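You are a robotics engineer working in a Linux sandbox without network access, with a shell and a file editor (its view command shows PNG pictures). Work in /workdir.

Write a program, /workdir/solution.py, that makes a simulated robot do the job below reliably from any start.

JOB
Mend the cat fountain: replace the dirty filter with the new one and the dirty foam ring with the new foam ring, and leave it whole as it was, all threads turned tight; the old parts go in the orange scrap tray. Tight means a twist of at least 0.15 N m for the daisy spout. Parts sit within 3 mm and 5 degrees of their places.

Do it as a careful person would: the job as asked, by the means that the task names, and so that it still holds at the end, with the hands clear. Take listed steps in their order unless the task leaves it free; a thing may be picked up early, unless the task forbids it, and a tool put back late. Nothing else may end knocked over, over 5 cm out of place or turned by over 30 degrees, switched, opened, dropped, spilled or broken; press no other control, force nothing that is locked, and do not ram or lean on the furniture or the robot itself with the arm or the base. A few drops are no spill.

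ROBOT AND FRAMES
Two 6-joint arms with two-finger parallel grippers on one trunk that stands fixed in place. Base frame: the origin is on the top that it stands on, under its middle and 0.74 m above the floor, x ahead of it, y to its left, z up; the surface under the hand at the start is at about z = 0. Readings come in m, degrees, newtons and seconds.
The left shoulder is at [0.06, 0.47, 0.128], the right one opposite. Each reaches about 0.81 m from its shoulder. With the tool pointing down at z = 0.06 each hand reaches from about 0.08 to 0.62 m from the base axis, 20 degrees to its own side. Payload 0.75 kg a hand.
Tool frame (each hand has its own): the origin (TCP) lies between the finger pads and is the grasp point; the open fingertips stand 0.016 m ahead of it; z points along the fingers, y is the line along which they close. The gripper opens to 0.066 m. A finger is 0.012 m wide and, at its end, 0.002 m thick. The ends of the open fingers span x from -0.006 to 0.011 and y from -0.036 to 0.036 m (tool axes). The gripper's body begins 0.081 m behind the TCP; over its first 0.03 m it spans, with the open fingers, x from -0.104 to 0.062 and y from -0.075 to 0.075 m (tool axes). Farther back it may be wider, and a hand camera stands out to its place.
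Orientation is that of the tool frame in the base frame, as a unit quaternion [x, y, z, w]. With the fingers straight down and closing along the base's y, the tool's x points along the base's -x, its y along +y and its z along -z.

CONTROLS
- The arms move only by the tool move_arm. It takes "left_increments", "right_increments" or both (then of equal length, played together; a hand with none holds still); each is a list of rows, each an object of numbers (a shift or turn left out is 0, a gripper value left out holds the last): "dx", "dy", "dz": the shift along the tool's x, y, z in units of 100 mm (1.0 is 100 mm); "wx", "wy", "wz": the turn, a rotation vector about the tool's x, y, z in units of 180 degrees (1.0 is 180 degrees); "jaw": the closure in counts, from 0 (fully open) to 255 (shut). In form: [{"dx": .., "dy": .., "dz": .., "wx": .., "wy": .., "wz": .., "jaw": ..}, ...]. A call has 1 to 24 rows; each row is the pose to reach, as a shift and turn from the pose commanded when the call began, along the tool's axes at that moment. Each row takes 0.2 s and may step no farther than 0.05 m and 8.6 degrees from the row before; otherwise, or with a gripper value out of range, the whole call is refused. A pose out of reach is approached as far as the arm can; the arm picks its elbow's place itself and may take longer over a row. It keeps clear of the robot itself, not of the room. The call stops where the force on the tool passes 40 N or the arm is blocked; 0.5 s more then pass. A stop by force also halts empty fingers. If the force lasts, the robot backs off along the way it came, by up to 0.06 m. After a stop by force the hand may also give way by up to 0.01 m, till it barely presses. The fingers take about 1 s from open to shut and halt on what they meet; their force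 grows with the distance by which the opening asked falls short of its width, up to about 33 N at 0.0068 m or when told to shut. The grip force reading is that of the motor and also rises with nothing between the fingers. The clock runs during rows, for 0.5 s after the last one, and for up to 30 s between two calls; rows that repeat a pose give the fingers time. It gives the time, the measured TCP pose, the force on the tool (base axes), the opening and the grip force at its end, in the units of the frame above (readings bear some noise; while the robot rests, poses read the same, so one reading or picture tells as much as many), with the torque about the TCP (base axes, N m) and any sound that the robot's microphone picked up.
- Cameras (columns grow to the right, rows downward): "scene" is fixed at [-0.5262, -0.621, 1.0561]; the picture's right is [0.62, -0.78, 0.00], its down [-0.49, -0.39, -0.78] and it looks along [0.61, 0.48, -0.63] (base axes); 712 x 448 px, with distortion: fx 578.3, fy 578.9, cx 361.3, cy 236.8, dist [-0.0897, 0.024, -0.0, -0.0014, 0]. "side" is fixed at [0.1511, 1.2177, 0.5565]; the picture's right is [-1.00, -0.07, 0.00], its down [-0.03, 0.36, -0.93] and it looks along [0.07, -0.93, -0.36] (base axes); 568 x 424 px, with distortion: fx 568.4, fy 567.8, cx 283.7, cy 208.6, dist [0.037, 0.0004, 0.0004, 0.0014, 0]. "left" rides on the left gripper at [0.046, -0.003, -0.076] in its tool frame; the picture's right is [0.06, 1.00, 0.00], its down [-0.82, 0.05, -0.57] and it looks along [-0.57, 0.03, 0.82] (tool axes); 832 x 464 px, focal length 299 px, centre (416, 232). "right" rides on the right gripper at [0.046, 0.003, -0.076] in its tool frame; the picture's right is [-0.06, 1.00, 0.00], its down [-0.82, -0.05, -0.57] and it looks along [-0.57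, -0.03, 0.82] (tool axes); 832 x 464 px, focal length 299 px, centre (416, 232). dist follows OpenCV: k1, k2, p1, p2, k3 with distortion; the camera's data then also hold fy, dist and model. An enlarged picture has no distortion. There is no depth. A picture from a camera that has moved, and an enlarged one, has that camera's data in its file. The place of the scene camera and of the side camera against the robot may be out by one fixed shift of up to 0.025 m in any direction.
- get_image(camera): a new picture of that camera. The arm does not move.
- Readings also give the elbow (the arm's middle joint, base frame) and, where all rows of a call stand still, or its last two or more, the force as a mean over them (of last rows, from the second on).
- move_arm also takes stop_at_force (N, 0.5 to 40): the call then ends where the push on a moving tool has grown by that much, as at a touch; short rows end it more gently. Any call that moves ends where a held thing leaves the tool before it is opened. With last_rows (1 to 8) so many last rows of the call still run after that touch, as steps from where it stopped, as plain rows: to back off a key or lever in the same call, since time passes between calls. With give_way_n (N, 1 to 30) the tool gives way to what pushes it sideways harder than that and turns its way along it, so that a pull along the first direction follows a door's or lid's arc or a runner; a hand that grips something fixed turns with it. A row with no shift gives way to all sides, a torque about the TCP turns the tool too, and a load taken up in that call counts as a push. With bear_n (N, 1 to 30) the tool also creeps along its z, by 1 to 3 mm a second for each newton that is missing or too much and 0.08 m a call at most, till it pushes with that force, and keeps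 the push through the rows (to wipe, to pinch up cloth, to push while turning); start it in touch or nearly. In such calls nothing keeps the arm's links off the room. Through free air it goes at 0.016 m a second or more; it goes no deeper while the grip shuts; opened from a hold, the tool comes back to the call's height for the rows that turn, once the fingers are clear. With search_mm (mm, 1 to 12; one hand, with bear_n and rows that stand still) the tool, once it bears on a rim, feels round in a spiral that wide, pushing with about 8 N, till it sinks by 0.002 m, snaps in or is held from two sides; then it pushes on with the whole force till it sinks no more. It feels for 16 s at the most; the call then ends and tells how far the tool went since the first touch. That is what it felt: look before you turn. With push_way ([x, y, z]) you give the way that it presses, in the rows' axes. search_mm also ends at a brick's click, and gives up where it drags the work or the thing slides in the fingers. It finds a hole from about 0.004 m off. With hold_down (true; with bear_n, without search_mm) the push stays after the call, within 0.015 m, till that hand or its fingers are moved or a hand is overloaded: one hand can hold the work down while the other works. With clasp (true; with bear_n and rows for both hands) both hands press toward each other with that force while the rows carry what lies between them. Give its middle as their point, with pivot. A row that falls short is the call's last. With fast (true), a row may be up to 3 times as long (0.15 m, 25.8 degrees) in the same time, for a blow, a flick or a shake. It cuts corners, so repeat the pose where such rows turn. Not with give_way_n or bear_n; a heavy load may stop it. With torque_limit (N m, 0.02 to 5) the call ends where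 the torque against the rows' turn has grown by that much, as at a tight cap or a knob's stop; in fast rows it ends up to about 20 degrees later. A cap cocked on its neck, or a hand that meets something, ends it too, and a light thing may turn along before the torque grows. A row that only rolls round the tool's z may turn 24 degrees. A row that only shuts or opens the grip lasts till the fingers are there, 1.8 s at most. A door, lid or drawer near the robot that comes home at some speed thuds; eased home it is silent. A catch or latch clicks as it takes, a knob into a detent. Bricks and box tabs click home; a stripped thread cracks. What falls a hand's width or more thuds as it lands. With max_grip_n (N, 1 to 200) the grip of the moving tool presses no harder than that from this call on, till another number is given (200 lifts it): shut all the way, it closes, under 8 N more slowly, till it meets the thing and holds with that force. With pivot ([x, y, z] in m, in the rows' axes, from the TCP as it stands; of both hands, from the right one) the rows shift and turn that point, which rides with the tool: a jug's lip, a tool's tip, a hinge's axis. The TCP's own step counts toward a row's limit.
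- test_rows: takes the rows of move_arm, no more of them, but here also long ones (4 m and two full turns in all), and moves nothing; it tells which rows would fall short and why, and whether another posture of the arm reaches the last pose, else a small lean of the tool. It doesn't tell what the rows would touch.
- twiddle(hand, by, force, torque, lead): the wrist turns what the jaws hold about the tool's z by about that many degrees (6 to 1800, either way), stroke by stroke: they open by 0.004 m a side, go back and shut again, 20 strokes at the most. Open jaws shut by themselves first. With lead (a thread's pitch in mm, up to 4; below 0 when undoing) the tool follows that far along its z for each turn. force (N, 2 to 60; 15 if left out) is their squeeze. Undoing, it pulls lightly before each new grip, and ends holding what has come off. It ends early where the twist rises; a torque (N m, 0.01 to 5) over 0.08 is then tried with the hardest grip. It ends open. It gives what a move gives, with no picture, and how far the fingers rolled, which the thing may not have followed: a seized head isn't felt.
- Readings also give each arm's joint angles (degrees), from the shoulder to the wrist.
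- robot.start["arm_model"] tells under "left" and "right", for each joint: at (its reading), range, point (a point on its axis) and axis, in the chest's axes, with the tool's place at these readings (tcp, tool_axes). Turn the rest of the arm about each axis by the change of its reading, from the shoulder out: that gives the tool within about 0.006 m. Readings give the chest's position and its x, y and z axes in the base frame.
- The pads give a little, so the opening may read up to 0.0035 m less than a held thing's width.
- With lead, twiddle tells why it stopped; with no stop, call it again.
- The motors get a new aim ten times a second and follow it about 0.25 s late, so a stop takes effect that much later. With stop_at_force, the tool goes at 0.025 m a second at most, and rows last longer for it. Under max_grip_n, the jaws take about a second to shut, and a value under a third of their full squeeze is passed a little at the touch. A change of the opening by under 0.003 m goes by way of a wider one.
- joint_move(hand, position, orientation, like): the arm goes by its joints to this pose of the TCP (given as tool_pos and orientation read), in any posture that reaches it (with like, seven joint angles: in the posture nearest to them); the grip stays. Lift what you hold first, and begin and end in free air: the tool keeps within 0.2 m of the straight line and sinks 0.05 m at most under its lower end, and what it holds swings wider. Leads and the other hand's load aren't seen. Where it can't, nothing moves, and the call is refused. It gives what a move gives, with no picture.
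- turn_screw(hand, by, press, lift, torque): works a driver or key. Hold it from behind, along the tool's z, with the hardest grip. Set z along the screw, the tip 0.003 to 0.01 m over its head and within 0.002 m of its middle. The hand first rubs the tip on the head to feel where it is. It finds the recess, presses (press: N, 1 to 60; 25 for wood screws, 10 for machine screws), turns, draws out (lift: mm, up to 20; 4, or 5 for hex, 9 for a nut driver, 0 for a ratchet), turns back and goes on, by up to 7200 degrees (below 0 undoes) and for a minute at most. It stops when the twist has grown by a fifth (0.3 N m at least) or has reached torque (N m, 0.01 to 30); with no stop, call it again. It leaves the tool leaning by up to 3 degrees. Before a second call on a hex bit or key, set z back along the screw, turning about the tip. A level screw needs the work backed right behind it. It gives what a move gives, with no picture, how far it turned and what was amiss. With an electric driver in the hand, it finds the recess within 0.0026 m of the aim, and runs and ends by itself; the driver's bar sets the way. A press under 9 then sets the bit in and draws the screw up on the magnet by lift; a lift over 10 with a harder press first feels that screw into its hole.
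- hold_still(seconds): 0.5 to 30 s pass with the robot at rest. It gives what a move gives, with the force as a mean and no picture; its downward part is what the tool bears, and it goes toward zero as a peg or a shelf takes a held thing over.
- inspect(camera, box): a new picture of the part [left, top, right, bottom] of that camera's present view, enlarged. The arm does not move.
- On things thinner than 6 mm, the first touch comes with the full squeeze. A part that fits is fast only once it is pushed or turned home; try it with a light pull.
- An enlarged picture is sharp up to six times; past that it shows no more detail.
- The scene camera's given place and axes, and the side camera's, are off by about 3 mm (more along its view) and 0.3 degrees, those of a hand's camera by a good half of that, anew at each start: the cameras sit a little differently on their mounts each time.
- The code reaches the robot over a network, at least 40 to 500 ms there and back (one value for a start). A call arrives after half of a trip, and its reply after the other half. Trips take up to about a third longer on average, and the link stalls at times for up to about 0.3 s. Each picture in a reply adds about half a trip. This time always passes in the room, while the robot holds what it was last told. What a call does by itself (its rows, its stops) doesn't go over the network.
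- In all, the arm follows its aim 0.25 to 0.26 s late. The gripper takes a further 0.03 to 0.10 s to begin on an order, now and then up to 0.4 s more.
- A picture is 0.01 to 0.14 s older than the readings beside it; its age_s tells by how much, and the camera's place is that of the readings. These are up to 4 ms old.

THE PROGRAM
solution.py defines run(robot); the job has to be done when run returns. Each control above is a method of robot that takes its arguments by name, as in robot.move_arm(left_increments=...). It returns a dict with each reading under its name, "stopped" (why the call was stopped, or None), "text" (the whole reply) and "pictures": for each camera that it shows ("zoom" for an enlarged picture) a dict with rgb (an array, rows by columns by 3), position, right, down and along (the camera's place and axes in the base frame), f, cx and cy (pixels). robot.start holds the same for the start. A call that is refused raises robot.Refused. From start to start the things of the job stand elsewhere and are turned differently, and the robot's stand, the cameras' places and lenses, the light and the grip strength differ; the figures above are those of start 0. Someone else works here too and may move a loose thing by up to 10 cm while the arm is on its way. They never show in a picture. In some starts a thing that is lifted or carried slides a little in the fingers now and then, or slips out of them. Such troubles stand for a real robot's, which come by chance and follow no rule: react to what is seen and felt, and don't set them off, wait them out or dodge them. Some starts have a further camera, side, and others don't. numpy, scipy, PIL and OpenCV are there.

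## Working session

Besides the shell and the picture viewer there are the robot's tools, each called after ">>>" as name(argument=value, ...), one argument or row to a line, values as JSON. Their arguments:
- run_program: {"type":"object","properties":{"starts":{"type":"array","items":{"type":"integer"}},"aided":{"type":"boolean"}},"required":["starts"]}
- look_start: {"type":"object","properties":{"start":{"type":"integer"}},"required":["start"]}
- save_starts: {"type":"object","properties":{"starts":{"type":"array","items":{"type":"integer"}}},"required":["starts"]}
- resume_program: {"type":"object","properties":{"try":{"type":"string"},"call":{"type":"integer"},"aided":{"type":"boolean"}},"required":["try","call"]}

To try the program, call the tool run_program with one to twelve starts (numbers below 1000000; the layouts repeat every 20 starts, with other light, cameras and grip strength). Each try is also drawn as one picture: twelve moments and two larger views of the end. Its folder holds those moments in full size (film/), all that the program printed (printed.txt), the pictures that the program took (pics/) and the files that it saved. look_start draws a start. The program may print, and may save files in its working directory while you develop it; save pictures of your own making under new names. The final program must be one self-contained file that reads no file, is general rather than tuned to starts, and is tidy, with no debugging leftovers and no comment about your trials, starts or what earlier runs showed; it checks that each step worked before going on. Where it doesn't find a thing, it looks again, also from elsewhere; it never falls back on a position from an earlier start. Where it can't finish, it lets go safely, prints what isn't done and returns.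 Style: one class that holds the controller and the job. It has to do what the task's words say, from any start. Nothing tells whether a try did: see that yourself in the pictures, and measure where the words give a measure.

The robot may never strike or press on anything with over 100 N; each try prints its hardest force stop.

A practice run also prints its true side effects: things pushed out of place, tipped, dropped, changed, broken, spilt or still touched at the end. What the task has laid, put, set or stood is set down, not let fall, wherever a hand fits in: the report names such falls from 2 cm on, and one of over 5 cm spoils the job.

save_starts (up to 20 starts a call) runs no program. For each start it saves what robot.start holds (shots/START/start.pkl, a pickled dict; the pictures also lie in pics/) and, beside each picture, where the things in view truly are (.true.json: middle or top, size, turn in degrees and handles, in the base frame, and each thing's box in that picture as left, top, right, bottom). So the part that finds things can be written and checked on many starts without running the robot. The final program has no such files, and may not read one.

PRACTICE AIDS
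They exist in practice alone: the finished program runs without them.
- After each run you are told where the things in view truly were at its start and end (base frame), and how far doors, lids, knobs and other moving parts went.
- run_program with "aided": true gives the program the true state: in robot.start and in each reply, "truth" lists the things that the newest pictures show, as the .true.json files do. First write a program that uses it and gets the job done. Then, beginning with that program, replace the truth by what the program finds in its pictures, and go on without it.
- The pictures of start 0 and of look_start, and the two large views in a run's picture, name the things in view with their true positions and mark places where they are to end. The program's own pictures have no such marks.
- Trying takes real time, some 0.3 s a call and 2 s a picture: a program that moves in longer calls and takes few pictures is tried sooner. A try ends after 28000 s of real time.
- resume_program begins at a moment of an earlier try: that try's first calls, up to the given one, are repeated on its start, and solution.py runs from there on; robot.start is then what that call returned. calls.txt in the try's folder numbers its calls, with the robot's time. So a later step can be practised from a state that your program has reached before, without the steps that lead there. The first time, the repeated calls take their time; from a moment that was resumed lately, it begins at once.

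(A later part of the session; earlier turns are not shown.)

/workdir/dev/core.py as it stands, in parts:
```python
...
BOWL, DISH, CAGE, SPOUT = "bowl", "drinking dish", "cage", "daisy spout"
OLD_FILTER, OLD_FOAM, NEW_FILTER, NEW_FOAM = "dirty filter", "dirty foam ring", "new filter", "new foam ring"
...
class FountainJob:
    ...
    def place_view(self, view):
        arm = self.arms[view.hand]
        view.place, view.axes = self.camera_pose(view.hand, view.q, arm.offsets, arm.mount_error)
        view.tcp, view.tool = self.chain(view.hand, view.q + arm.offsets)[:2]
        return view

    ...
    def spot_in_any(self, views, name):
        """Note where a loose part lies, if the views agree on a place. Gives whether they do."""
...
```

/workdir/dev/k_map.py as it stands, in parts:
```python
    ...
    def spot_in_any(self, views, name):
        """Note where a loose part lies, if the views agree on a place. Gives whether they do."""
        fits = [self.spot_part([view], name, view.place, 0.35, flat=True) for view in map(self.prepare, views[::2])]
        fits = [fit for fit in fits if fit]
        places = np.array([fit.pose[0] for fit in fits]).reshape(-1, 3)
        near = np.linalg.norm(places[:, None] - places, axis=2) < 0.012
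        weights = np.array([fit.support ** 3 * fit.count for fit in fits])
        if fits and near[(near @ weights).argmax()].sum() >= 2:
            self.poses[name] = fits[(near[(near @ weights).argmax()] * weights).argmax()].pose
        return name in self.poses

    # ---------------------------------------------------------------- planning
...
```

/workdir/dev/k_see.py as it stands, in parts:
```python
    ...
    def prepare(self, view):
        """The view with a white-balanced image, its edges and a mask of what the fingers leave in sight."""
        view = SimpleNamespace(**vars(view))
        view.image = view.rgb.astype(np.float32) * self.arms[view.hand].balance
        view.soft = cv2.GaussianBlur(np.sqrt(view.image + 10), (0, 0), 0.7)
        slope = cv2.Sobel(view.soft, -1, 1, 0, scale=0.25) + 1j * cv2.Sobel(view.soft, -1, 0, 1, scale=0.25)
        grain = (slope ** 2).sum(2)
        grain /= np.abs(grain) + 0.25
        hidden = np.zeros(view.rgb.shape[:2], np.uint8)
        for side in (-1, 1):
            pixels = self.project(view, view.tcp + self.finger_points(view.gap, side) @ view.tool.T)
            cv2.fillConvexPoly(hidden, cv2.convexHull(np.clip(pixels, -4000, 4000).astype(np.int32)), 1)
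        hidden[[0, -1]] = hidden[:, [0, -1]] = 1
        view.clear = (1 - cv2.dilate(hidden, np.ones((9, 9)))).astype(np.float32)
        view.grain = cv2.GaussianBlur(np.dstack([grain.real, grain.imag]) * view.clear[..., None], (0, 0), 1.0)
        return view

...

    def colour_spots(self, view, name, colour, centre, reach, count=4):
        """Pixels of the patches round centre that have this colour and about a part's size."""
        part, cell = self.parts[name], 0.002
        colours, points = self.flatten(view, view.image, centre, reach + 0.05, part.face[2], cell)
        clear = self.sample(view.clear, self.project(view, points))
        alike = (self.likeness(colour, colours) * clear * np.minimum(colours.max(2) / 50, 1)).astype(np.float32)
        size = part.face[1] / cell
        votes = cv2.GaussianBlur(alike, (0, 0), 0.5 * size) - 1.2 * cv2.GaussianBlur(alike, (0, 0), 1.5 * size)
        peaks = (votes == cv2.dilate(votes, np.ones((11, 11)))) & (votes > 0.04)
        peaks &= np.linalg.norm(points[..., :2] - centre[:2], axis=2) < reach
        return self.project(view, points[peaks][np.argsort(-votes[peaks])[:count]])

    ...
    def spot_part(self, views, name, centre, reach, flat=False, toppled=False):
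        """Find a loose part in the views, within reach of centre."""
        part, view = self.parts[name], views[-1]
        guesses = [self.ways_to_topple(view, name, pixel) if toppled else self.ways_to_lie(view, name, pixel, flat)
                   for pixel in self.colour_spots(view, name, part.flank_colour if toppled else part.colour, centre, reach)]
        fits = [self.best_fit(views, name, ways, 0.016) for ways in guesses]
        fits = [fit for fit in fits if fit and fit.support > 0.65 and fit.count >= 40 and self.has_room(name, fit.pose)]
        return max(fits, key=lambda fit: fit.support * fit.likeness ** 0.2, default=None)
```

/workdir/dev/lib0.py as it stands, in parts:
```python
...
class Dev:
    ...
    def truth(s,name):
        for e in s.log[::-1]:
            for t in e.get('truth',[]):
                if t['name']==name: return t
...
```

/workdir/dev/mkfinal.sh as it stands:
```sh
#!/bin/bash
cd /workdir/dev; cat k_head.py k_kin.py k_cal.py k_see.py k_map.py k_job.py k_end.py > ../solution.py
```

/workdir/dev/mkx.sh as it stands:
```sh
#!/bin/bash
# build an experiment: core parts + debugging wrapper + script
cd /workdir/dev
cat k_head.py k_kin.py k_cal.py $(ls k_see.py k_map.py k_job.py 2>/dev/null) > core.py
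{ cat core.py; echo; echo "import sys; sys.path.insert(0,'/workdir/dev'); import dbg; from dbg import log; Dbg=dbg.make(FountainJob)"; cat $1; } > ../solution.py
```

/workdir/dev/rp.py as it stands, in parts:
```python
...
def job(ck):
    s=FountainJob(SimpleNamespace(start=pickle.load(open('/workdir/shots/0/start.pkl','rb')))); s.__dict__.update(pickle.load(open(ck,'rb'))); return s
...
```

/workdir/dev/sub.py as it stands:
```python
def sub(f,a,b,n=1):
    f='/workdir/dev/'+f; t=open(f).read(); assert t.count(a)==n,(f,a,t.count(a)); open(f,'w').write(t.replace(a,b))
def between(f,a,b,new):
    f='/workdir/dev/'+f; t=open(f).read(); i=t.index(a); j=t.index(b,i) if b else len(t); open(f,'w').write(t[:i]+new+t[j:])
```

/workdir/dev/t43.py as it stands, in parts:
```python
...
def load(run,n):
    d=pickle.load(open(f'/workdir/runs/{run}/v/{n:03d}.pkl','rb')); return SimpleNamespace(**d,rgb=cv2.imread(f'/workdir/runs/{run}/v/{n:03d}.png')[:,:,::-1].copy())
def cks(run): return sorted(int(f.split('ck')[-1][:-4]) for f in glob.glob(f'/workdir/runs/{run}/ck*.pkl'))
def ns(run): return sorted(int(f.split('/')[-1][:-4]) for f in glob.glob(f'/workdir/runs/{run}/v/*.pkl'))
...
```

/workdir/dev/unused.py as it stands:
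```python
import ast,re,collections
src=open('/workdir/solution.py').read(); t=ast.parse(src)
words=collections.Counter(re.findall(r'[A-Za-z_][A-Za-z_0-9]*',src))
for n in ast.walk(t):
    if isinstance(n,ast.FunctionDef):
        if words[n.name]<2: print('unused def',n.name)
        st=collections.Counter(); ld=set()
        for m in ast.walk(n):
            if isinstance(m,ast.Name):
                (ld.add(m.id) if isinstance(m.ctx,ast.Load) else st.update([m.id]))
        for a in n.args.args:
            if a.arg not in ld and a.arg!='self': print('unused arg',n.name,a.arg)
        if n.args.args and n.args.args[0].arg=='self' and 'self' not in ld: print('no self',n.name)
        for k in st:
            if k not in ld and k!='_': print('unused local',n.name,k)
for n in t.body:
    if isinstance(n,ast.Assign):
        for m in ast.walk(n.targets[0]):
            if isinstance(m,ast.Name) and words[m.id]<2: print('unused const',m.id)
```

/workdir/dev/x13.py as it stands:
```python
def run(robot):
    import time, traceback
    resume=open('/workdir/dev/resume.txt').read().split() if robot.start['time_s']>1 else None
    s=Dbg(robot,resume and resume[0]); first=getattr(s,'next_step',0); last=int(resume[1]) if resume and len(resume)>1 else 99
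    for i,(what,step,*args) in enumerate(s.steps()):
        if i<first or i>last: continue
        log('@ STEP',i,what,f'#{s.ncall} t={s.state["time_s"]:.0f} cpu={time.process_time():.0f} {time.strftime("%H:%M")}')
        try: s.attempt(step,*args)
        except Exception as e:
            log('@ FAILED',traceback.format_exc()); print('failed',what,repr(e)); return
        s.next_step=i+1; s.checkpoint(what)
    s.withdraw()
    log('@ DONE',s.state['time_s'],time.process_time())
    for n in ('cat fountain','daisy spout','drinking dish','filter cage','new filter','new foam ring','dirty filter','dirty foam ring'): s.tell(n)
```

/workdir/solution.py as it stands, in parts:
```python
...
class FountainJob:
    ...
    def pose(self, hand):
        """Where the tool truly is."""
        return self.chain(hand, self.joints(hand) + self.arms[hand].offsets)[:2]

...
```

View /workdir/my/f523.png

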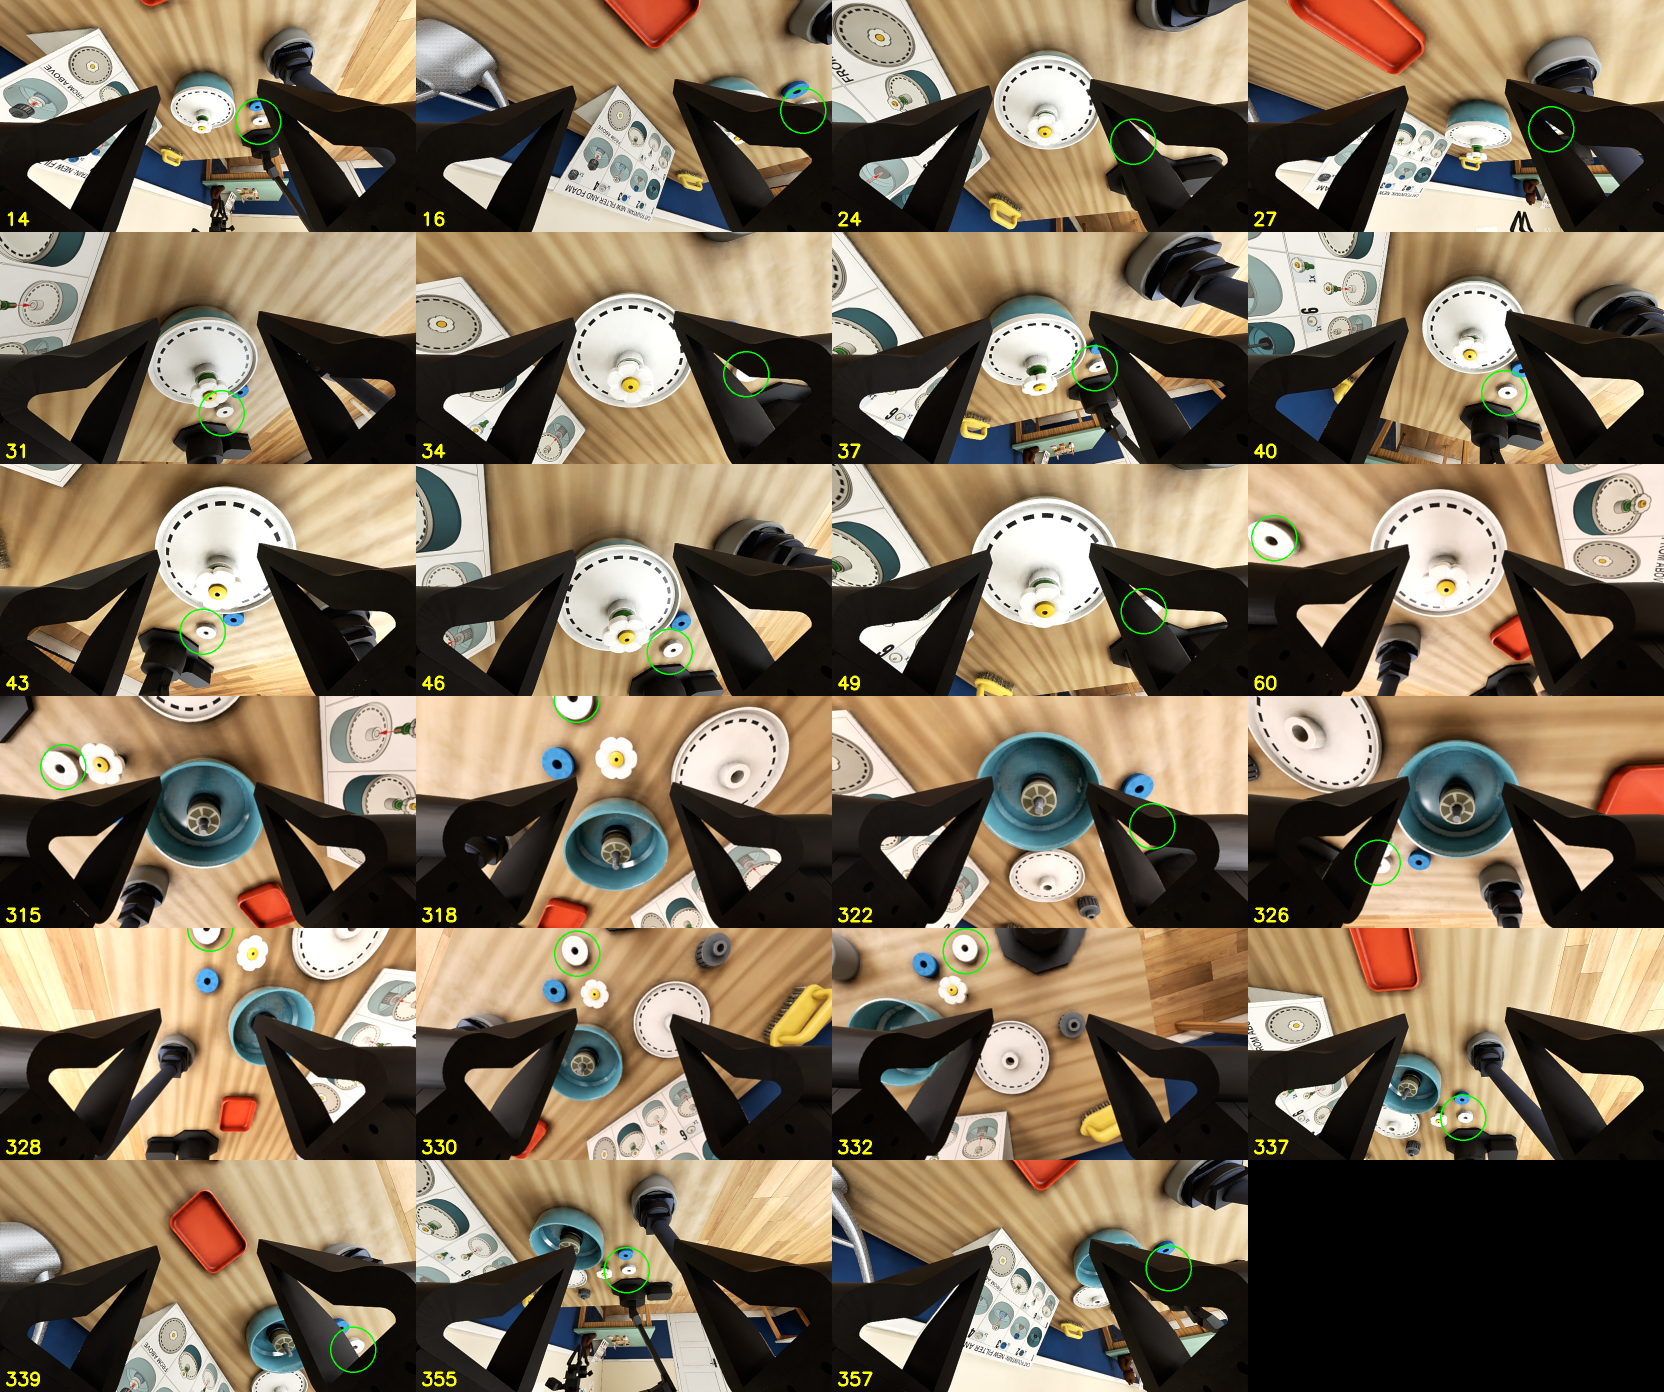

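```bash
cd /workdir/dev; cat > p17.py <<'EOF'
from sub import sub
sub('k_see.py','''        """The view with a white-balanced image, its edges and a mask of what the fingers leave in sight."""
        view = SimpleNamespace(**vars(view))
        view.image = view.rgb.astype(np.float32) * self.arms[view.hand].balance
        view.soft = cv2.GaussianBlur(np.sqrt(view.image + 10), (0, 0), 0.7)
''','''        """The view with a white-balanced image, in which glare stays white, its edges and a mask of what the fingers leave free."""
        view, balance = SimpleNamespace(**vars(view)), self.arms[view.hand].balance
        view.image = np.minimum(view.rgb * balance, 255 * balance.min())
        view.soft = cv2.GaussianBlur(np.sqrt(view.rgb * balance + 10), (0, 0), 0.7)
''')
sub('k_see.py','def colour_spots(self, view, name, colour, centre, reach, count=4):','def colour_spots(self, view, name, colour, centre, reach, count):')
sub('k_see.py','''        part, view = self.parts[name], views[-1]
        guesses =''','''        part, view = self.parts[name], views[-1]
        colour, count = (part.flank_colour, 4) if toppled else (part.colour, 8 if reach > 0.3 else 4)
        guesses =''')
sub('k_see.py','self.colour_spots(view, name, part.flank_colour if toppled else part.colour, centre, reach)]','self.colour_spots(view, name, colour, centre, reach, count)]')
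sub('k_map.py','view.place, 0.35, flat=True) for view in map(self.prepare, views[::2])]','view.place, 0.42, flat=True) for view in map(self.prepare, views)]')
EOF
python p17.py; ./mkx.sh x13.py; cat rp.py | head -20; python t53.py | grep "clear \[1" | cut -c1-170; cat > t54.py <<'EOF'
from t43 import *
for run in sys.argv[1:]:
    last=None; out=[]
    for n in ns(run):
        t=pickle.load(open(f'/workdir/runs/{run}/v/{n:03d}.pkl','rb'))['truth'].get('cat fountain')
        c=np.array(t['centre'][:2])*1e3
        if last is not None and np.linalg.norm(c-last)>2.5: out.append(f'#{n}:{(c-last).round().tolist()}')
        last=c
    print(run,*out)
EOF
python t54.py $(cd ../runs; ls -d 056_*)
```

```text
"""replay saved pictures of a clean run with the calibration of a debug run on the same start"""
import sys,glob,json,pickle,numpy as np,cv2
from types import SimpleNamespace
sys.path.insert(0,'/workdir/dev')
from core import *
def job(ck):
    s=FountainJob(SimpleNamespace(start=pickle.load(open('/workdir/shots/0/start.pkl','rb')))); s.__dict__.update(pickle.load(open(ck,'rb'))); return s
def view(s,run,n,gap=0.066):
    f=glob.glob(f'/workdir/runs/{run}/pics/{n:03d}_*.json')[0]; hand=f.split('_')[-1][:-5]; p={k:np.array(v) for k,v in json.load(open(f)).items()}
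    seat,axes=s.arms[hand].mount; tool=s.picture_axes(p).T@axes; q=s.solve(hand,p['position']-tool@seat,tool)
    return s.prepare(s.place_view(SimpleNamespace(hand=hand,q=q,rgb=cv2.imread(f[:-4]+'png')[:,:,::-1].copy(),f=float(p['f']),centre=np.array([p['cx'],p['cy']])-0.5,gap=gap)))
def show(s,tag,f): print(tag,f and ((f.pose[0]*1e3).round(1),'lean %.1f'%np.degrees(s.lean_of(f.pose)),np.degrees(f.pose[1][:2,2]).round(1),'%.2f'%getattr(f,'support',0),getattr(f,'count',0)))
4 14 right [516. 243.] d 0.54 clear [1.] None rank 4 73.0 | direct [0.061 0.289 0.   ] 0.75 48 like 1.00 [255. 255. 255.] True
10 31 right [444. 362.] d 0.44 clear [1.] None rank 7 28.0 | direct [ 0.06   0.284 -0.   ] 0.72 91 like 0.88 [237. 237. 244.] True
12 37 right [525. 273.] d 0.45 clear [1.] None rank 10 63.0 | direct [ 0.065  0.284 -0.   ] 0.54 51 like 1.00 [255. 254. 255.] True
13 40 right [513. 322.] d 0.39 clear [1.] (array([0.06 , 0.286, 0.   ]), np.float64(0.82)) rank 0 9.0 | direct [0.06  0.286 0.   ] 0.82 96 like 1.00 [255. 255. 255.] True
14 43 right [405. 335.] d 0.36 clear [1.] (array([0.059, 0.286, 0.   ]), np.float64(0.8)) rank 0 7.0 | direct [ 0.059  0.286 -0.   ] 0.81 84 like 1.00 [255. 255. 255.] Tr
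15 46 right [507. 376.] d 0.39 clear [1.] (array([ 0.059,  0.285, -0.   ]), np.float64(0.8)) rank 0 10.0 | direct [ 0.059  0.285 -0.   ] 0.80 94 like 1.00 [255. 255. 255.
19 60 left [ 53. 149.] d 0.25 clear [1.] (array([ 0.06 ,  0.292, -0.   ]), np.float64(0.68)) rank 0 5.0 | direct [ 0.06   0.292 -0.   ] 0.68 68 like 1.00 [238. 238. 238.]
27 315 left [127. 143.] d 0.24 clear [1.] (array([ 0.06 ,  0.292, -0.   ]), np.float64(0.76)) rank 1 15.0 | direct [ 0.06   0.292 -0.   ] 0.75 82 like 1.00 [238. 238. 238
28 318 left [321.   8.] d 0.07 clear [1.] None rank 0 17.0 | direct [ 0.059  0.292 -0.   ] 0.71 41 like 1.00 [0. 0. 0.] True
32 330 left [323.  52.] d 0.12 clear [1.] (array([ 0.06 ,  0.292, -0.   ]), np.float64(0.67)) rank 0 9.0 | direct [ 0.06   0.292 -0.   ] 0.67 100 like 1.00 [238. 238. 238
33 332 left [268.  47.] d 0.22 clear [1.] (array([ 0.06,  0.29, -0.  ]), np.float64(0.7)) rank 0 9.0 | direct [ 0.06  0.29 -0.  ] 0.70 98 like 1.00 [238. 238. 238.] True
35 337 right [430. 380.] d 0.51 clear [1.] None rank 2 101.0 | direct [0.06  0.291 0.   ] 0.84 94 like 1.00 [255. 255. 255.] True
43 355 right [422. 221.] d 0.50 clear [1.] None rank 5 93.0 | direct [0.06  0.293 0.   ] 0.81 95 like 1.00 [253. 254. 255.] True
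056_start506
056_start508 #655:[-5.0, 7.0]
056_start510
056_start513
056_start514 #190:[-17.0, -4.0] #893:[-3.0, 4.0] #923:[-1.0, 4.0] #958:[-2.0, 2.0] #995:[-1.0, 3.0]
056_start518
056_start522 #152:[-4.0, 1.0]
056_start523 #149:[-5.0, 0.0] #173:[-3.0, 0.0]
```

```bash
cd /workdir/dev; cat > t55.py <<'EOF'
from t43 import *
import time
for run in sys.argv[1:]:
    c=cks(run)[0]; s=job(f'/workdir/runs/{run}/ck{c}.pkl'); had={n:s.poses.pop(n,None) for n in (NEW_FILTER,NEW_FOAM)}
    V=[s.place_view(load(run,n)) for n in ns(run) if n<=c]; t0=time.time(); out=[]
    for name in (NEW_FILTER,NEW_FOAM):
        s.spot_in_any(V,name); t=V[-1].truth.get(name)
        f=lambda p: None if p is None else (p[0][:2]*1e3).round().tolist()
        out.append(f'{name}: was {f(had[name])} now {f(s.poses.get(name))} true {t and t["centre"]}')
    print(run,int(run[9:])%20,*out,'%.0fs'%(time.time()-t0),flush=True)
EOF
cd ../runs; A=$(ls -d 056_* | tr '\n' ' '); B=$(ls -d 050_start4{50,85,87,89,91,97,99,84} | tr '\n' ' '); cd ../dev; (OMP_NUM_THREADS=1 timeout 280 python t55.py $A > /tmp/a.txt 2>&1 &) ; OMP_NUM_THREADS=1 timeout 280 python t55.py $B; sleep 3; cat /tmp/a.txt
```

```text
050_start450 10 new filter: was None now None true [0.205, 0.265, 0.007] new foam ring: was [198.0, 166.0] now [198.0, 166.0] true [0.192, 0.166, 0.009] 9s
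050_start484 4 new filter: was [232.0, 271.0] now [232.0, 271.0] true [0.231, 0.272, 0.007] new foam ring: was None now [139.0, 267.0] true [0.138, 0.267, 0.009] 8s
050_start485 5 new filter: was [224.0, 272.0] now [223.0, 272.0] true [0.219, 0.271, 0.007] new foam ring: was None now None true None 8s
050_start487 7 new filter: was [233.0, 341.0] now [233.0, 341.0] true [0.231, 0.344, 0.007] new foam ring: was [234.0, 241.0] now [233.0, 241.0] true [0.233, 0.244, 0.009] 8s
050_start489 9 new filter: was None now None true None new foam ring: was None now None true None 8s
050_start491 11 new filter: was [186.0, 242.0] now [186.0, 242.0] true [0.171, 0.244, 0.007] new foam ring: was [118.0, 210.0] now [117.0, 211.0] true [0.103, 0.21, 0.009] 9s
050_start497 17 new filter: was None now [225.0, 209.0] true [0.223, 0.208, 0.015] new foam ring: was None now None true None 8s
050_start499 19 new filter: was [320.0, 271.0] now [322.0, 266.0] true [0.318, 0.268, 0.007] new foam ring: was [302.0, 168.0] now [302.0, 168.0] true [0.298, 0.17, 0.009] 8s
056_start506 6 new filter: was [155.0, 234.0] now [155.0, 233.0] true [0.156, 0.236, 0.007] new foam ring: was [126.0, 177.0] now [126.0, 177.0] true [0.125, 0.18, 0.009] 10s
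056_start508 8 new filter: was [91.0, 185.0] now [91.0, 185.0] true [0.092, 0.184, 0.007] new foam ring: was None now [95.0, 79.0] true [0.096, 0.084, 0.018] 8s
056_start510 10 new filter: was None now None true [0.205, 0.265, 0.007] new foam ring: was [197.0, 167.0] now [197.0, 167.0] true [0.192, 0.166, 0.009] 8s
056_start513 13 new filter: was None now None true [0.134, 0.297, 0.015] new foam ring: was [277.0, 5.0] now [277.0, 5.0] true [0.282, 0.007, 0.009] 7s
056_start514 14 new filter: was [293.0, 298.0] now [293.0, 298.0] true [0.288, 0.298, 0.007] new foam ring: was [291.0, 198.0] now [292.0, 198.0] true [0.287, 0.198, 0.009] 8s
056_start518 18 new filter: was [252.0, 445.0] now [252.0, 445.0] true [0.254, 0.443, 0.007] new foam ring: was None now [266.0, 346.0] true [0.269, 0.344, 0.009] 8s
056_start522 2 new filter: was [155.0, -185.0] now [155.0, -184.0] true [0.146, -0.185, 0.007] new foam ring: was [146.0, -86.0] now [146.0, -86.0] true [0.139, -0.084, 0.009] 8s
056_start523 3 new filter: was None now [60.0, 286.0] true [0.068, 0.29, 0.007] new foam ring: was [68.0, 192.0] now [68.0, 192.0] true [0.075, 0.19, 0.009] 9s
```

```bash
cd /workdir/dev; cat > t56.py <<'EOF'
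from t43 import *
for d in sorted(glob.glob('/workdir/runs/0[45]*_start*')):
    run=d.split('/')[-1]; L=int(run[9:])%20
    if L in(8,9,13,17) and cks(run) and cks(run)[0]<130:
        p=pickle.load(open(f'{d}/ck{cks(run)[0]}.pkl','rb'))['poses']
        print(run,L,[(n,round(np.linalg.norm((p[n][0]-p[BOWL][0])[:2])*1e3)) for n in (NEW_FILTER,NEW_FOAM) if n in p],'DONE' if '@ DONE' in open(d+'/dbg.txt').read() else '')
EOF
python t56.py; cat t51.py
```

```text
041_start308 8 [('new filter', 131)] DONE
041_start317 17 [] DONE
041_start328 8 [('new filter', 131)] DONE
041_start329 9 [] DONE
041_start333 13 [('new foam ring', 313)] DONE
045_start413 13 [('new foam ring', 313)] DONE
045_start417 17 [] DONE
045_start428 8 [('new filter', 131)] 
046_start428 8 [('new filter', 132)] 
046_start448 8 [('new filter', 131)] DONE
046_start449 9 [] DONE
046_start453 13 [('new foam ring', 312)] DONE
046_start457 17 [] DONE
046_start468 8 [('new filter', 131)] DONE
046_start469 9 [] DONE
046_start473 13 [('new foam ring', 313)] DONE
046_start477 17 [] DONE
049_start429 9 [] DONE
049_start449 9 [] DONE
049_start469 9 [] DONE
049_start488 8 [('new filter', 131)] DONE
049_start489 9 [] DONE
050_start488 8 [('new filter', 131)] DONE
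050_start489 9 [] DONE
050_start493 13 [('new foam ring', 313)] DONE
050_start497 17 [] DONE
056_start508 8 [('new filter', 132)] DONE
056_start513 13 [('new foam ring', 312)] DONE
from t43 import *
import collections,time
TN={BOWL:'cat fountain',CAGE:'filter cage'}
tot=collections.Counter(); t0=time.time()
runs=[d.split('/')[-1] for d in sorted(glob.glob('/workdir/runs/04[569]_start*'))][int(sys.argv[1])::2]
for run in runs:
    C=cks(run); s=job(f'/workdir/runs/{run}/ck{C[6]}.pkl')
    for n in [n for n in ns(run) if n>C[3]][::5]+ns(run)[:8:2]:
        v=s.place_view(load(run,n))
        if v.gap<0.06 and v.tcp[2]<0.2: continue
        v=s.prepare(v); true={}
        for name in PARTS:
            t=v.truth.get(TN.get(name,name))
            if t: true[name]=np.r_[t['centre'][:2],t['foot_top_z'][0]]
        s.poses={k:(p,np.eye(3)) for k,p in true.items()}
        for name in (*RINGS,SPOUT,CAGE):
            if name not in true: continue
            tot[name]+=1
            for px in s.colour_spots(v,name,s.parts[name].colour,v.place,0.4):
                f=s.best_fit([v],name,s.ways_to_lie(v,name,px,False),0.016)
                if f and f.support>0.65 and f.count>=40 and s.has_room(name,f.pose) and np.linalg.norm((f.pose[0]-true[name])[:2])>0.04:
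                    print(run,n,name,(f.pose[0]*1e3).round(),'true',true[name]*1e3,'%.2f %d like %.2f'%(f.support,f.count,f.likeness),'gap %.0f'%(v.gap*1e3),flush=True)
    if time.time()-t0>480: break
print(tot)
```

```bash
cd /workdir/dev; cat > p18.py <<'EOF'
from sub import sub
sub('k_map.py','''"""Note where a loose part lies, if the views agree on a place. Gives whether they do."""''','''"""Note where a loose part lies, if the views agree on a place clear of the bowl."""''')
sub('k_map.py','fits = [fit for fit in fits if fit]\n','fits = [fit for fit in fits if fit and np.linalg.norm(fit.pose[0] - self.poses[BOWL][0]) > 0.108]\n')
sub('k_map.py','''.argmax()].pose
        return name in self.poses
''','''.argmax()].pose
''')
EOF
python p18.py; grep -n "spot_in_any" k_*.py; ./mkx.sh x13.py; sed -e 's/v.place,0.4):/v.place,0.4,8):/' -e 's/>480/>150/' -e "s/04\[569\]_start/05[06]_start/" t51.py > t57.py; (OMP_NUM_THREADS=1 timeout 230 python t57.py 0 > /tmp/a.txt 2>&1 &) ; OMP_NUM_THREADS=1 timeout 230 python t57.py 1; sleep 15; cat /tmp/a.txt; cd ..; dev/mkfinal.sh; awk 'length>132' solution.py; python dev/unused.py; diff solution.py dev/fallback_051.py | grep -c '^[<>]'
```

```text
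k_map.py:54:            self.spot_in_any(views, name)
k_map.py:137:    def spot_in_any(self, views, name):
k_map_v1.py:53:            self.spot_in_any(views, name)
k_map_v1.py:123:    def spot_in_any(self, views, name):
k_map_v3.py:53:            self.spot_in_any(views, name)
k_map_v3.py:127:    def spot_in_any(self, views, name):
050_start482 13 daisy spout [ 298. -108.   40.] true [ 257. -133.   82.] 0.77 45 like 0.30 gap 66
050_start485 4 daisy spout [355. 142.  33.] true [288. 165.  82.] 0.73 47 like 0.94 gap 66
050_start488 362 cage [439. 164.  -0.] true [374.  65.   0.] 0.66 89 like 0.46 gap 66
050_start488 4 daisy spout [210.  40.  32.] true [186.  92.  82.] 0.85 46 like 0.86 gap 66
050_start493 395 dirty filter [121. 282.  18.] true [244. -82.   4.] 0.78 102 like 0.17 gap 64
050_start499 545 cage [ 145. -160.   65.] true [ 345. -140.    0.] 0.66 81 like 0.71 gap 66
056_start508 683 cage [282. 175.  53.] true [211. 271.   0.] 0.66 54 like 0.51 gap 66
056_start508 5 daisy spout [209.  43.  32.] true [186.  92.  82.] 0.87 41 like 0.91 gap 66
Counter({'daisy spout': 108, 'new filter': 104, 'new foam ring': 104, 'dirty filter': 72, 'dirty foam ring': 72, 'cage': 72})
050_start484 5 daisy spout [329.  45.  31.] true [279.  91.  82.] 0.77 45 like 0.87 gap 66
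050_start487 4 daisy spout [228.  59.  32.] true [198. 106.  82.] 0.84 43 like 0.94 gap 66
050_start491 6 daisy spout [291.  24.  51.] true [252.  61.  82.] 0.84 46 like 0.89 gap 66
050_start497 290 cage [212. 212.  21.] true [126. 229.   0.] 0.86 94 like 0.72 gap 66
056_start506 6 daisy spout [218. -18.  52.] true [195.  25.  82.] 0.87 46 like 0.83 gap 66
056_start506 15 daisy spout [212.  65.  51.] true [195.  25.  82.] 0.86 48 like 0.81 gap 66
056_start522 13 daisy spout [ 300. -109.   40.] true [ 257. -133.   82.] 0.76 46 like 0.27 gap 66
Counter({'daisy spout': 114, 'new filter': 110, 'new foam ring': 106, 'dirty filter': 74, 'dirty foam ring': 74, 'cage': 74})
unused def __init__
52
```

```bash
cd /workdir/dev; cat > p19.py <<'EOF'
from sub import sub
sub('k_see.py','(part.colour, 8 if reach > 0.3 else 4)','(part.colour, 8 if name == NEW_FILTER and reach > 0.3 else 4)')
sub('k_see.py','"""Find a loose part in the views, within reach of centre."""','"""Find a loose part in the views, within reach of centre. Much on the table is as white as the new filter."""')
EOF
python p19.py; ./mkx.sh x13.py; timeout 100 python t55.py 056_start523 056_start508; cd ..; dev/mkfinal.sh; awk 'length>132' solution.py; python dev/unused.py; diff solution.py dev/fallback_051.py | grep '^<'; cp solution.py dev/cand_057.py; md5sum solution.py
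```

```text
056_start523 3 new filter: was None now [60.0, 286.0] true [0.068, 0.29, 0.007] new foam ring: was [68.0, 192.0] now [68.0, 192.0] true [0.075, 0.19, 0.009] 8s
056_start508 8 new filter: was [91.0, 185.0] now [91.0, 185.0] true [0.092, 0.184, 0.007] new foam ring: was None now None true [0.096, 0.084, 0.018] 7s
unused def __init__
<         for near in (None, self.joints(hand)):
<             q = self.joints_for(hand, place, tool, near, spare=0)
<             if q is not None:
<                 return q
<         raise Trouble(f"a pose is out of the {hand} arm's reach")
<         """The view with a white-balanced image, in which glare stays white, its edges and a mask of what the fingers leave free."""
<         view, balance = SimpleNamespace(**vars(view)), self.arms[view.hand].balance
<         view.image = np.minimum(view.rgb * balance, 255 * balance.min())
<         view.soft = cv2.GaussianBlur(np.sqrt(view.rgb * balance + 10), (0, 0), 0.7)
<     def colour_spots(self, view, name, colour, centre, reach, count):
<         """Find a loose part in the views, within reach of centre. Much on the table is as white as the new filter."""
<         colour, count = (part.flank_colour, 4) if toppled else (part.colour, 8 if name == NEW_FILTER and reach > 0.3 else 4)
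<                    for pixel in self.colour_spots(view, name, colour, centre, reach, count)]
<         """Note where a loose part lies, if the views agree on a place clear of the bowl."""
<         fits = [self.spot_part([view], name, view.place, 0.42, flat=True) for view in map(self.prepare, views)]
<         fits = [fit for fit in fits if fit and np.linalg.norm(fit.pose[0] - self.poses[BOWL][0]) > 0.108]
<         self.straddle(hand, name, *self.grasp_pose(name, tool))
< 
<     def straddle(self, hand, name, place, tool):
<     def fountain_below(self, hand):
<         """Measure the closed fountain, which should stand right under the hand. Gives its place."""
<         self.see_bowl(self.look(hand))
<         if np.linalg.norm((self.poses[BOWL][0] - self.pose(hand)[0])[:2]) > 0.015:
<             raise Trouble("the fountain is no longer under the hand")
<         return self.poses[BOWL][0]
< 
<         """Take hold of the spout, whose foot is at this height, at this wrist angle.
<         The open fingers turn above the spout, where they cannot catch on its petals."""
<         part, (place, tool) = self.parts[SPOUT], self.pose(hand)
<         hover, grip = UP * (foot + part.height + 0.03), UP * (foot + part.grip)
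<         self.glide(hand, place * [1, 1, 0] + hover, tool)
<         tool = self.downward(self.yaw(hand))
<         self.settle(hand, self.fountain_below(hand) + hover, tool, within=0.0012)
<         self.straddle(hand, SPOUT, self.poses[BOWL][0] + grip, tool)
<         self.settle(hand, self.fountain_below(hand) + grip, tool)
d8fb5f5d172f0a060ee3cbae23980d82  solution.py
```

>>> run_program(
  starts=[528,529,530,531,532,533,534,535,536,537],
)

```text
start 528: the program ran to its end; ended at 1548 s after 1113 calls; force stops 0; side effects: none; picture: runs/057_start528/film.png
truly, at the start (base frame, m): cat fountain middle [0.186, 0.092, 0.047], turned -65.0 degrees; new foam ring middle [0.097, 0.083, 0.017], turned -101.0 degrees; new filter middle [0.092, 0.184, 0.007], turned -88.0 degrees; drinking dish middle [0.186, 0.092, 0.084], turned -65.0 degrees; daisy spout middle [0.186, 0.092, 0.111], turned -65.0 degrees; orange scrap tray top [0.31, -0.116, 0.004], turned -178.0 degrees; watering can middle [0.59, -0.56, 0.106], turned -90.0 degrees; small scrubbing brush middle [0.579, 0.403, 0.042], turned -75.0 degrees; leaflet middle [0.573, -0.157, 0.133], turned -93.0 degrees; orange scrap tray middle [0.31, -0.116, 0.013], turned -178.0 degrees
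truly, at the end (base frame, m): cat fountain middle [0.183, 0.094, 0.047], turned -65.0 degrees; new foam ring middle [0.183, 0.093, 0.039], turned 116.0 degrees; new filter middle [0.183, 0.094, 0.055], turned -110.0 degrees; drinking dish middle [0.184, 0.093, 0.084], turned -64.0 degrees; daisy spout middle [0.183, 0.094, 0.111], turned 162.0 degrees; dirty filter middle [0.279, -0.116, 0.011], turned -143.0 degrees; dirty foam ring middle [0.345, -0.114, 0.013], turned -143.0 degrees; orange scrap tray top [0.311, -0.115, 0.004], turned -178.0 degrees; watering can middle [0.59, -0.56, 0.106], turned -90.0 degrees; small scrubbing brush middle [0.579, 0.403, 0.042], turned -75.0 degrees; orange scrap tray middle [0.311, -0.115, 0.013], turned -178.0 degrees
Trying again: the cage is no longer under the hand.
The fountain is mended and the old parts are in the tray.

start 529: the program ran to its end; ended at 1594 s after 956 calls; force stops 0; side effects: none; picture: runs/057_start529/film.png
truly, at the start (base frame, m): cat fountain middle [0.147, 0.183, 0.047], turned -67.0 degrees; drinking dish middle [0.147, 0.183, 0.084], turned -67.0 degrees; daisy spout middle [0.147, 0.183, 0.111], turned -67.0 degrees; orange scrap tray top [0.196, -0.126, 0.004], turned -156.0 degrees; watering can middle [0.49, -0.51, 0.106], turned -90.0 degrees; small scrubbing brush middle [0.479, 0.453, 0.042], turned -75.0 degrees; orange scrap tray middle [0.196, -0.126, 0.013], turned -156.0 degrees
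truly, at the end (base frame, m): cat fountain middle [0.151, 0.189, 0.047], turned -65.0 degrees; drinking dish middle [0.151, 0.188, 0.084], turned -65.0 degrees; daisy spout middle [0.151, 0.189, 0.111], turned 33.0 degrees; dirty filter middle [0.23, -0.109, 0.011], turned -25.0 degrees; dirty foam ring middle [0.165, -0.133, 0.013], turned -106.0 degrees; orange scrap tray top [0.2, -0.122, 0.004], turned -156.0 degrees; watering can middle [0.49, -0.51, 0.106], turned -90.0 degrees; small scrubbing brush middle [0.479, 0.453, 0.042], turned -75.0 degrees
Trying again: the fingers cannot get round the new foam ring.
The fountain is mended and the old parts are in the tray.

start 530: the program ran to its end; ended at 1565 s after 876 calls; force stops 0; side effects: none; picture: runs/057_start530/film.png
truly, at the start (base frame, m): cat fountain middle [0.328, -0.033, 0.047], turned -101.0 degrees; new foam ring middle [0.192, 0.166, 0.009], turned -98.0 degrees; new filter middle [0.205, 0.265, 0.007], turned -98.0 degrees; drinking dish middle [0.328, -0.033, 0.084], turned -101.0 degrees; daisy spout middle [0.328, -0.033, 0.111], turned -101.0 degrees; orange scrap tray top [0.26, -0.26, 0.004], turned -90.0 degrees; orange scrap tray middle [0.26, -0.26, 0.013], turned -90.0 degrees; leaflet middle [0.593, 0.085, 0.133], turned -93.0 degrees; watering can middle [0.64, -0.46, 0.106], turned -90.0 degrees
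truly, at the end (base frame, m): cat fountain middle [0.32, -0.036, 0.047], turned -100.0 degrees; new foam ring middle [0.32, -0.036, 0.039], turned -68.0 degrees; new filter middle [0.32, -0.036, 0.055], turned -78.0 degrees; filter cage middle [0.321, -0.036, 0.057], turned -102.0 degrees; drinking dish middle [0.32, -0.037, 0.084], turned -102.0 degrees; daisy spout middle [0.32, -0.036, 0.111], turned 108.0 degrees; dirty filter middle [0.265, -0.227, 0.011], turned -71.0 degrees; dirty foam ring middle [0.263, -0.296, 0.013], turned -71.0 degrees; orange scrap tray top [0.26, -0.26, 0.004], turned -90.0 degrees; orange scrap tray middle [0.26, -0.26, 0.013], turned -90.0 degrees; watering can middle [0.64, -0.46, 0.106], turned -90.0 degrees; small scrubbing brush middle [0.629, 0.503, 0.042], turned -75.0 degrees
The fountain is mended and the old parts are in the tray.

start 531: the program ran to its end; ended at 1313 s after 830 calls; force stops 0; side effects: none; picture: runs/057_start531/film.png
truly, at the start (base frame, m): cat fountain middle [0.252, 0.061, 0.047], turned -104.0 degrees; new foam ring middle [0.103, 0.21, 0.009], turned -71.0 degrees; new filter middle [0.171, 0.244, 0.007], turned -86.0 degrees; drinking dish middle [0.252, 0.061, 0.084], turned -104.0 degrees; daisy spout middle [0.252, 0.061, 0.111], turned -104.0 degrees; orange scrap tray top [0.16, -0.26, 0.004], turned -90.0 degrees; leaflet middle [0.507, -0.021, 0.133], turned -83.0 degrees; orange scrap tray middle [0.16, -0.26, 0.013], turned -90.0 degrees; small scrubbing brush middle [0.529, 0.503, 0.042], turned -75.0 degrees
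truly, at the end (base frame, m): cat fountain middle [0.247, 0.062, 0.047], turned -104.0 degrees; new foam ring middle [0.246, 0.062, 0.039], turned -103.0 degrees; new filter middle [0.246, 0.063, 0.055], turned -56.0 degrees; drinking dish middle [0.246, 0.062, 0.084], turned -105.0 degrees; daisy spout middle [0.247, 0.062, 0.111], turned 101.0 degrees; orange scrap tray top [0.16, -0.259, 0.004], turned -90.0 degrees; watering can middle [0.54, -0.46, 0.106], turned -90.0 degrees; orange scrap tray middle [0.16, -0.259, 0.013], turned -90.0 degrees; small scrubbing brush middle [0.529, 0.503, 0.042], turned -75.0 degrees
The fountain is mended and the old parts are in the tray.

start 532: the program ran to its end; ended at 1538 s after 956 calls; force stops 0; side effects: none; picture: runs/057_start532/film.png
truly, at the start (base frame, m): cat fountain middle [0.309, 0.245, 0.047], turned -52.0 degrees; new filter middle [0.25, 0.352, 0.007], turned -96.0 degrees; drinking dish middle [0.309, 0.245, 0.084], turned -52.0 degrees; daisy spout middle [0.309, 0.245, 0.111], turned -52.0 degrees; orange scrap tray top [0.31, -0.21, 0.004], turned -90.0 degrees; watering can middle [0.69, -0.41, 0.106], turned -90.0 degrees; orange scrap tray middle [0.31, -0.21, 0.013], turned -90.0 degrees
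truly, at the end (base frame, m): cat fountain middle [0.306, 0.248, 0.047], turned -52.0 degrees; new filter middle [0.307, 0.248, 0.055], turned -75.0 degrees; drinking dish middle [0.306, 0.249, 0.084], turned -51.0 degrees; daisy spout middle [0.306, 0.248, 0.111], turned 164.0 degrees; dirty filter middle [0.313, -0.178, 0.011], turned -55.0 degrees; dirty foam ring middle [0.315, -0.247, 0.013], turned -63.0 degrees; orange scrap tray top [0.31, -0.21, 0.004], turned -90.0 degrees; orange scrap tray middle [0.31, -0.21, 0.013], turned -90.0 degrees
The fountain is mended and the old parts are in the tray.

start 533: the program ran to its end; ended at 1203 s after 930 calls; force stops 0; side effects: none; picture: runs/057_start533/film.png
truly, at the start (base frame, m): cat fountain middle [0.084, 0.247, 0.047], turned -83.0 degrees; new foam ring middle [0.282, 0.007, 0.009], turned -7.0 degrees; new filter middle [0.134, 0.297, 0.015], turned -58.0 degrees; drinking dish middle [0.084, 0.247, 0.084], turned -83.0 degrees; daisy spout middle [0.084, 0.247, 0.111], turned -83.0 degrees; orange scrap tray top [0.228, -0.109, 0.004], turned -117.0 degrees; watering can middle [0.54, -0.51, 0.106], turned -90.0 degrees; small scrubbing brush middle [0.529, 0.453, 0.042], turned -75.0 degrees; orange scrap tray middle [0.228, -0.109, 0.013], turned -117.0 degrees
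truly, at the end (base frame, m): cat fountain middle [0.084, 0.246, 0.047], turned -82.0 degrees; new foam ring middle [0.083, 0.245, 0.039], turned 54.0 degrees; new filter middle [0.083, 0.245, 0.055], turned 9.0 degrees; drinking dish middle [0.084, 0.246, 0.084], turned -81.0 degrees; daisy spout middle [0.084, 0.246, 0.111], turned 120.0 degrees; dirty filter middle [0.242, -0.083, 0.011], turned -138.0 degrees; dirty foam ring middle [0.216, -0.143, 0.013], turned -162.0 degrees; orange scrap tray top [0.228, -0.11, 0.004], turned -117.0 degrees; watering can middle [0.54, -0.51, 0.106], turned -90.0 degrees; small scrubbing brush middle [0.529, 0.453, 0.042], turned -75.0 degrees
Trying again: the cage is no longer under the hand.
The fountain is mended and the old parts are in the tray.

start 534: the program ran to its end; ended at 1273 s after 966 calls; force stops 0; side effects: none; picture: runs/057_start534/film.png
truly, at the start (base frame, m): cat fountain middle [0.416, 0.06, 0.047], turned -107.0 degrees; new foam ring middle [0.287, 0.198, 0.009], turned -91.0 degrees; new filter middle [0.288, 0.298, 0.007], turned -91.0 degrees; drinking dish middle [0.416, 0.06, 0.084], turned -107.0 degrees; daisy spout middle [0.416, 0.06, 0.111], turned -107.0 degrees; orange scrap tray top [0.31, -0.26, 0.004], turned -90.0 degrees; orange scrap tray middle [0.31, -0.26, 0.013], turned -90.0 degrees; leaflet middle [0.653, 0.101, 0.133], turned -90.0 degrees
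truly, at the end (base frame, m): cat fountain middle [0.409, 0.068, 0.047], turned -115.0 degrees; new foam ring middle [0.409, 0.068, 0.039], turned -58.0 degrees; new filter middle [0.409, 0.069, 0.055], turned -109.0 degrees; drinking dish middle [0.409, 0.069, 0.084], turned -114.0 degrees; daisy spout middle [0.409, 0.068, 0.111], turned 107.0 degrees; dirty filter middle [0.315, -0.227, 0.011], turned -136.0 degrees; dirty foam ring middle [0.317, -0.296, 0.013], turned -108.0 degrees; orange scrap tray top [0.315, -0.262, 0.004], turned -90.0 degrees; orange scrap tray middle [0.315, -0.262, 0.013], turned -90.0 degrees
The fountain is mended and the old parts are in the tray.

start 535: the program ran to its end; ended at 1850 s after 1181 calls; force stops 0; side effects: none; picture: runs/057_start535/film.png
truly, at the start (base frame, m): cat fountain middle [0.273, 0.137, 0.047], turned -143.0 degrees; new foam ring middle [0.307, 0.266, 0.009], turned -99.0 degrees; new filter middle [0.323, 0.364, 0.007], turned -99.0 degrees; drinking dish middle [0.273, 0.137, 0.084], turned -143.0 degrees; daisy spout middle [0.273, 0.137, 0.111], turned -143.0 degrees; orange scrap tray top [0.26, -0.21, 0.004], turned -90.0 degrees; orange scrap tray middle [0.26, -0.21, 0.013], turned -90.0 degrees; leaflet middle [0.593, 0.011, 0.133], turned -81.0 degrees; small scrubbing brush middle [0.629, 0.553, 0.042], turned -75.0 degrees
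truly, at the end (base frame, m): cat fountain middle [0.277, 0.138, 0.047], turned -141.0 degrees; new foam ring middle [0.278, 0.139, 0.039], turned -29.0 degrees; new filter middle [0.278, 0.139, 0.055], turned -59.0 degrees; drinking dish middle [0.278, 0.138, 0.084], turned -140.0 degrees; daisy spout middle [0.277, 0.138, 0.111], turned 136.0 degrees; dirty filter middle [0.265, -0.174, 0.011], turned -156.0 degrees; dirty foam ring middle [0.261, -0.243, 0.013], turned -131.0 degrees; orange scrap tray top [0.26, -0.21, 0.004], turned -90.0 degrees; orange scrap tray middle [0.26, -0.21, 0.013], turned -90.0 degrees; watering can middle [0.64, -0.41, 0.106], turned -90.0 degrees; small scrubbing brush middle [0.629, 0.553, 0.042], turned -75.0 degrees
Trying again: the daisy spout is no longer under the hand.
The fountain is mended and the old parts are in the tray.

start 536: the program ran to its end; ended at 1009 s after 734 calls; force stops 0; side effects: none; picture: runs/057_start536/film.png
truly, at the start (base frame, m): cat fountain middle [0.246, 0.187, 0.047], turned -56.0 degrees; new foam ring middle [0.196, 0.114, 0.017], turned -79.0 degrees; drinking dish middle [0.246, 0.187, 0.084], turned -56.0 degrees; daisy spout middle [0.246, 0.187, 0.111], turned -56.0 degrees; orange scrap tray top [0.246, -0.102, 0.004], turned 119.0 degrees; watering can middle [0.59, -0.56, 0.106], turned -90.0 degrees; leaflet middle [0.516, -0.134, 0.133], turned -95.0 degrees; orange scrap tray middle [0.246, -0.102, 0.013], turned 119.0 degrees; small scrubbing brush middle [0.579, 0.403, 0.042], turned -75.0 degrees
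truly, at the end (base frame, m): cat fountain middle [0.245, 0.192, 0.047], turned -54.0 degrees; new foam ring middle [0.197, 0.117, 0.017], turned -76.0 degrees; new filter middle [0.322, 0.03, 0.007], turned -156.0 degrees; filter cage middle [0.079, 0.138, 0.022], turned -53.0 degrees; drinking dish middle [0.349, 0.411, 0.02], turned -54.0 degrees; daisy spout middle [0.421, 0.26, 0.03], turned -150.0 degrees; dirty filter middle [0.231, -0.072, 0.011], turned -63.0 degrees; dirty foam ring middle [0.267, -0.13, 0.013], turned 166.0 degrees; orange scrap tray top [0.246, -0.102, 0.004], turned 119.0 degrees; watering can middle [0.59, -0.56, 0.106], turned -90.0 degrees; small scrubbing brush middle [0.579, 0.403, 0.042], turned -75.0 degrees
Trying again: the new foam ring is stuck fast on the bowl's wall.
Trying again: the new foam ring is stuck fast on the bowl's wall.
Trying again: the new foam ring is stuck fast on the bowl's wall.
Trying again: the new foam ring is stuck fast on the bowl's wall.
Trying again: the new foam ring is stuck fast on the bowl's wall.
Trying again: the new foam ring is stuck fast on the bowl's wall.
Trying again: the new foam ring is stuck fast on the bowl's wall.
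Giving up: the new foam ring is stuck fast on the bowl's wall. Not done: put on the new foam ring, put on the new filter, put on the cage, put on the drinking dish, put on the daisy spout.

start 537: the program ran to its end; ended at 1305 s after 1047 calls; force stops 0; side effects: none; picture: runs/057_start537/film.png
truly, at the start (base frame, m): cat fountain middle [0.29, 0.15, 0.047], turned -26.0 degrees; new filter middle [0.223, 0.208, 0.015], turned -87.0 degrees; drinking dish middle [0.29, 0.15, 0.084], turned -26.0 degrees; daisy spout middle [0.29, 0.15, 0.111], turned -26.0 degrees; orange scrap tray top [0.26, -0.26, 0.004], turned -90.0 degrees; orange scrap tray middle [0.26, -0.26, 0.013], turned -90.0 degrees; leaflet middle [0.612, 0.037, 0.133], turned -89.0 degrees; small scrubbing brush middle [0.629, 0.503, 0.042], turned -75.0 degrees
truly, at the end (base frame, m): cat fountain middle [0.288, 0.157, 0.047], turned -26.0 degrees; new filter middle [0.287, 0.157, 0.055], turned -50.0 degrees; drinking dish middle [0.288, 0.157, 0.084], turned -26.0 degrees; daisy spout middle [0.288, 0.157, 0.111], turned -173.0 degrees; dirty filter middle [0.269, -0.223, 0.011], turned 9.0 degrees; dirty foam ring middle [0.265, -0.29, 0.013], turned -17.0 degrees; orange scrap tray top [0.265, -0.256, 0.004], turned -90.0 degrees; orange scrap tray middle [0.265, -0.256, 0.013], turned -90.0 degrees; watering can middle [0.64, -0.46, 0.106], turned -90.0 degrees; small scrubbing brush middle [0.629, 0.503, 0.042], turned -75.0 degrees
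The fountain is mended and the old parts are in the tray.
```

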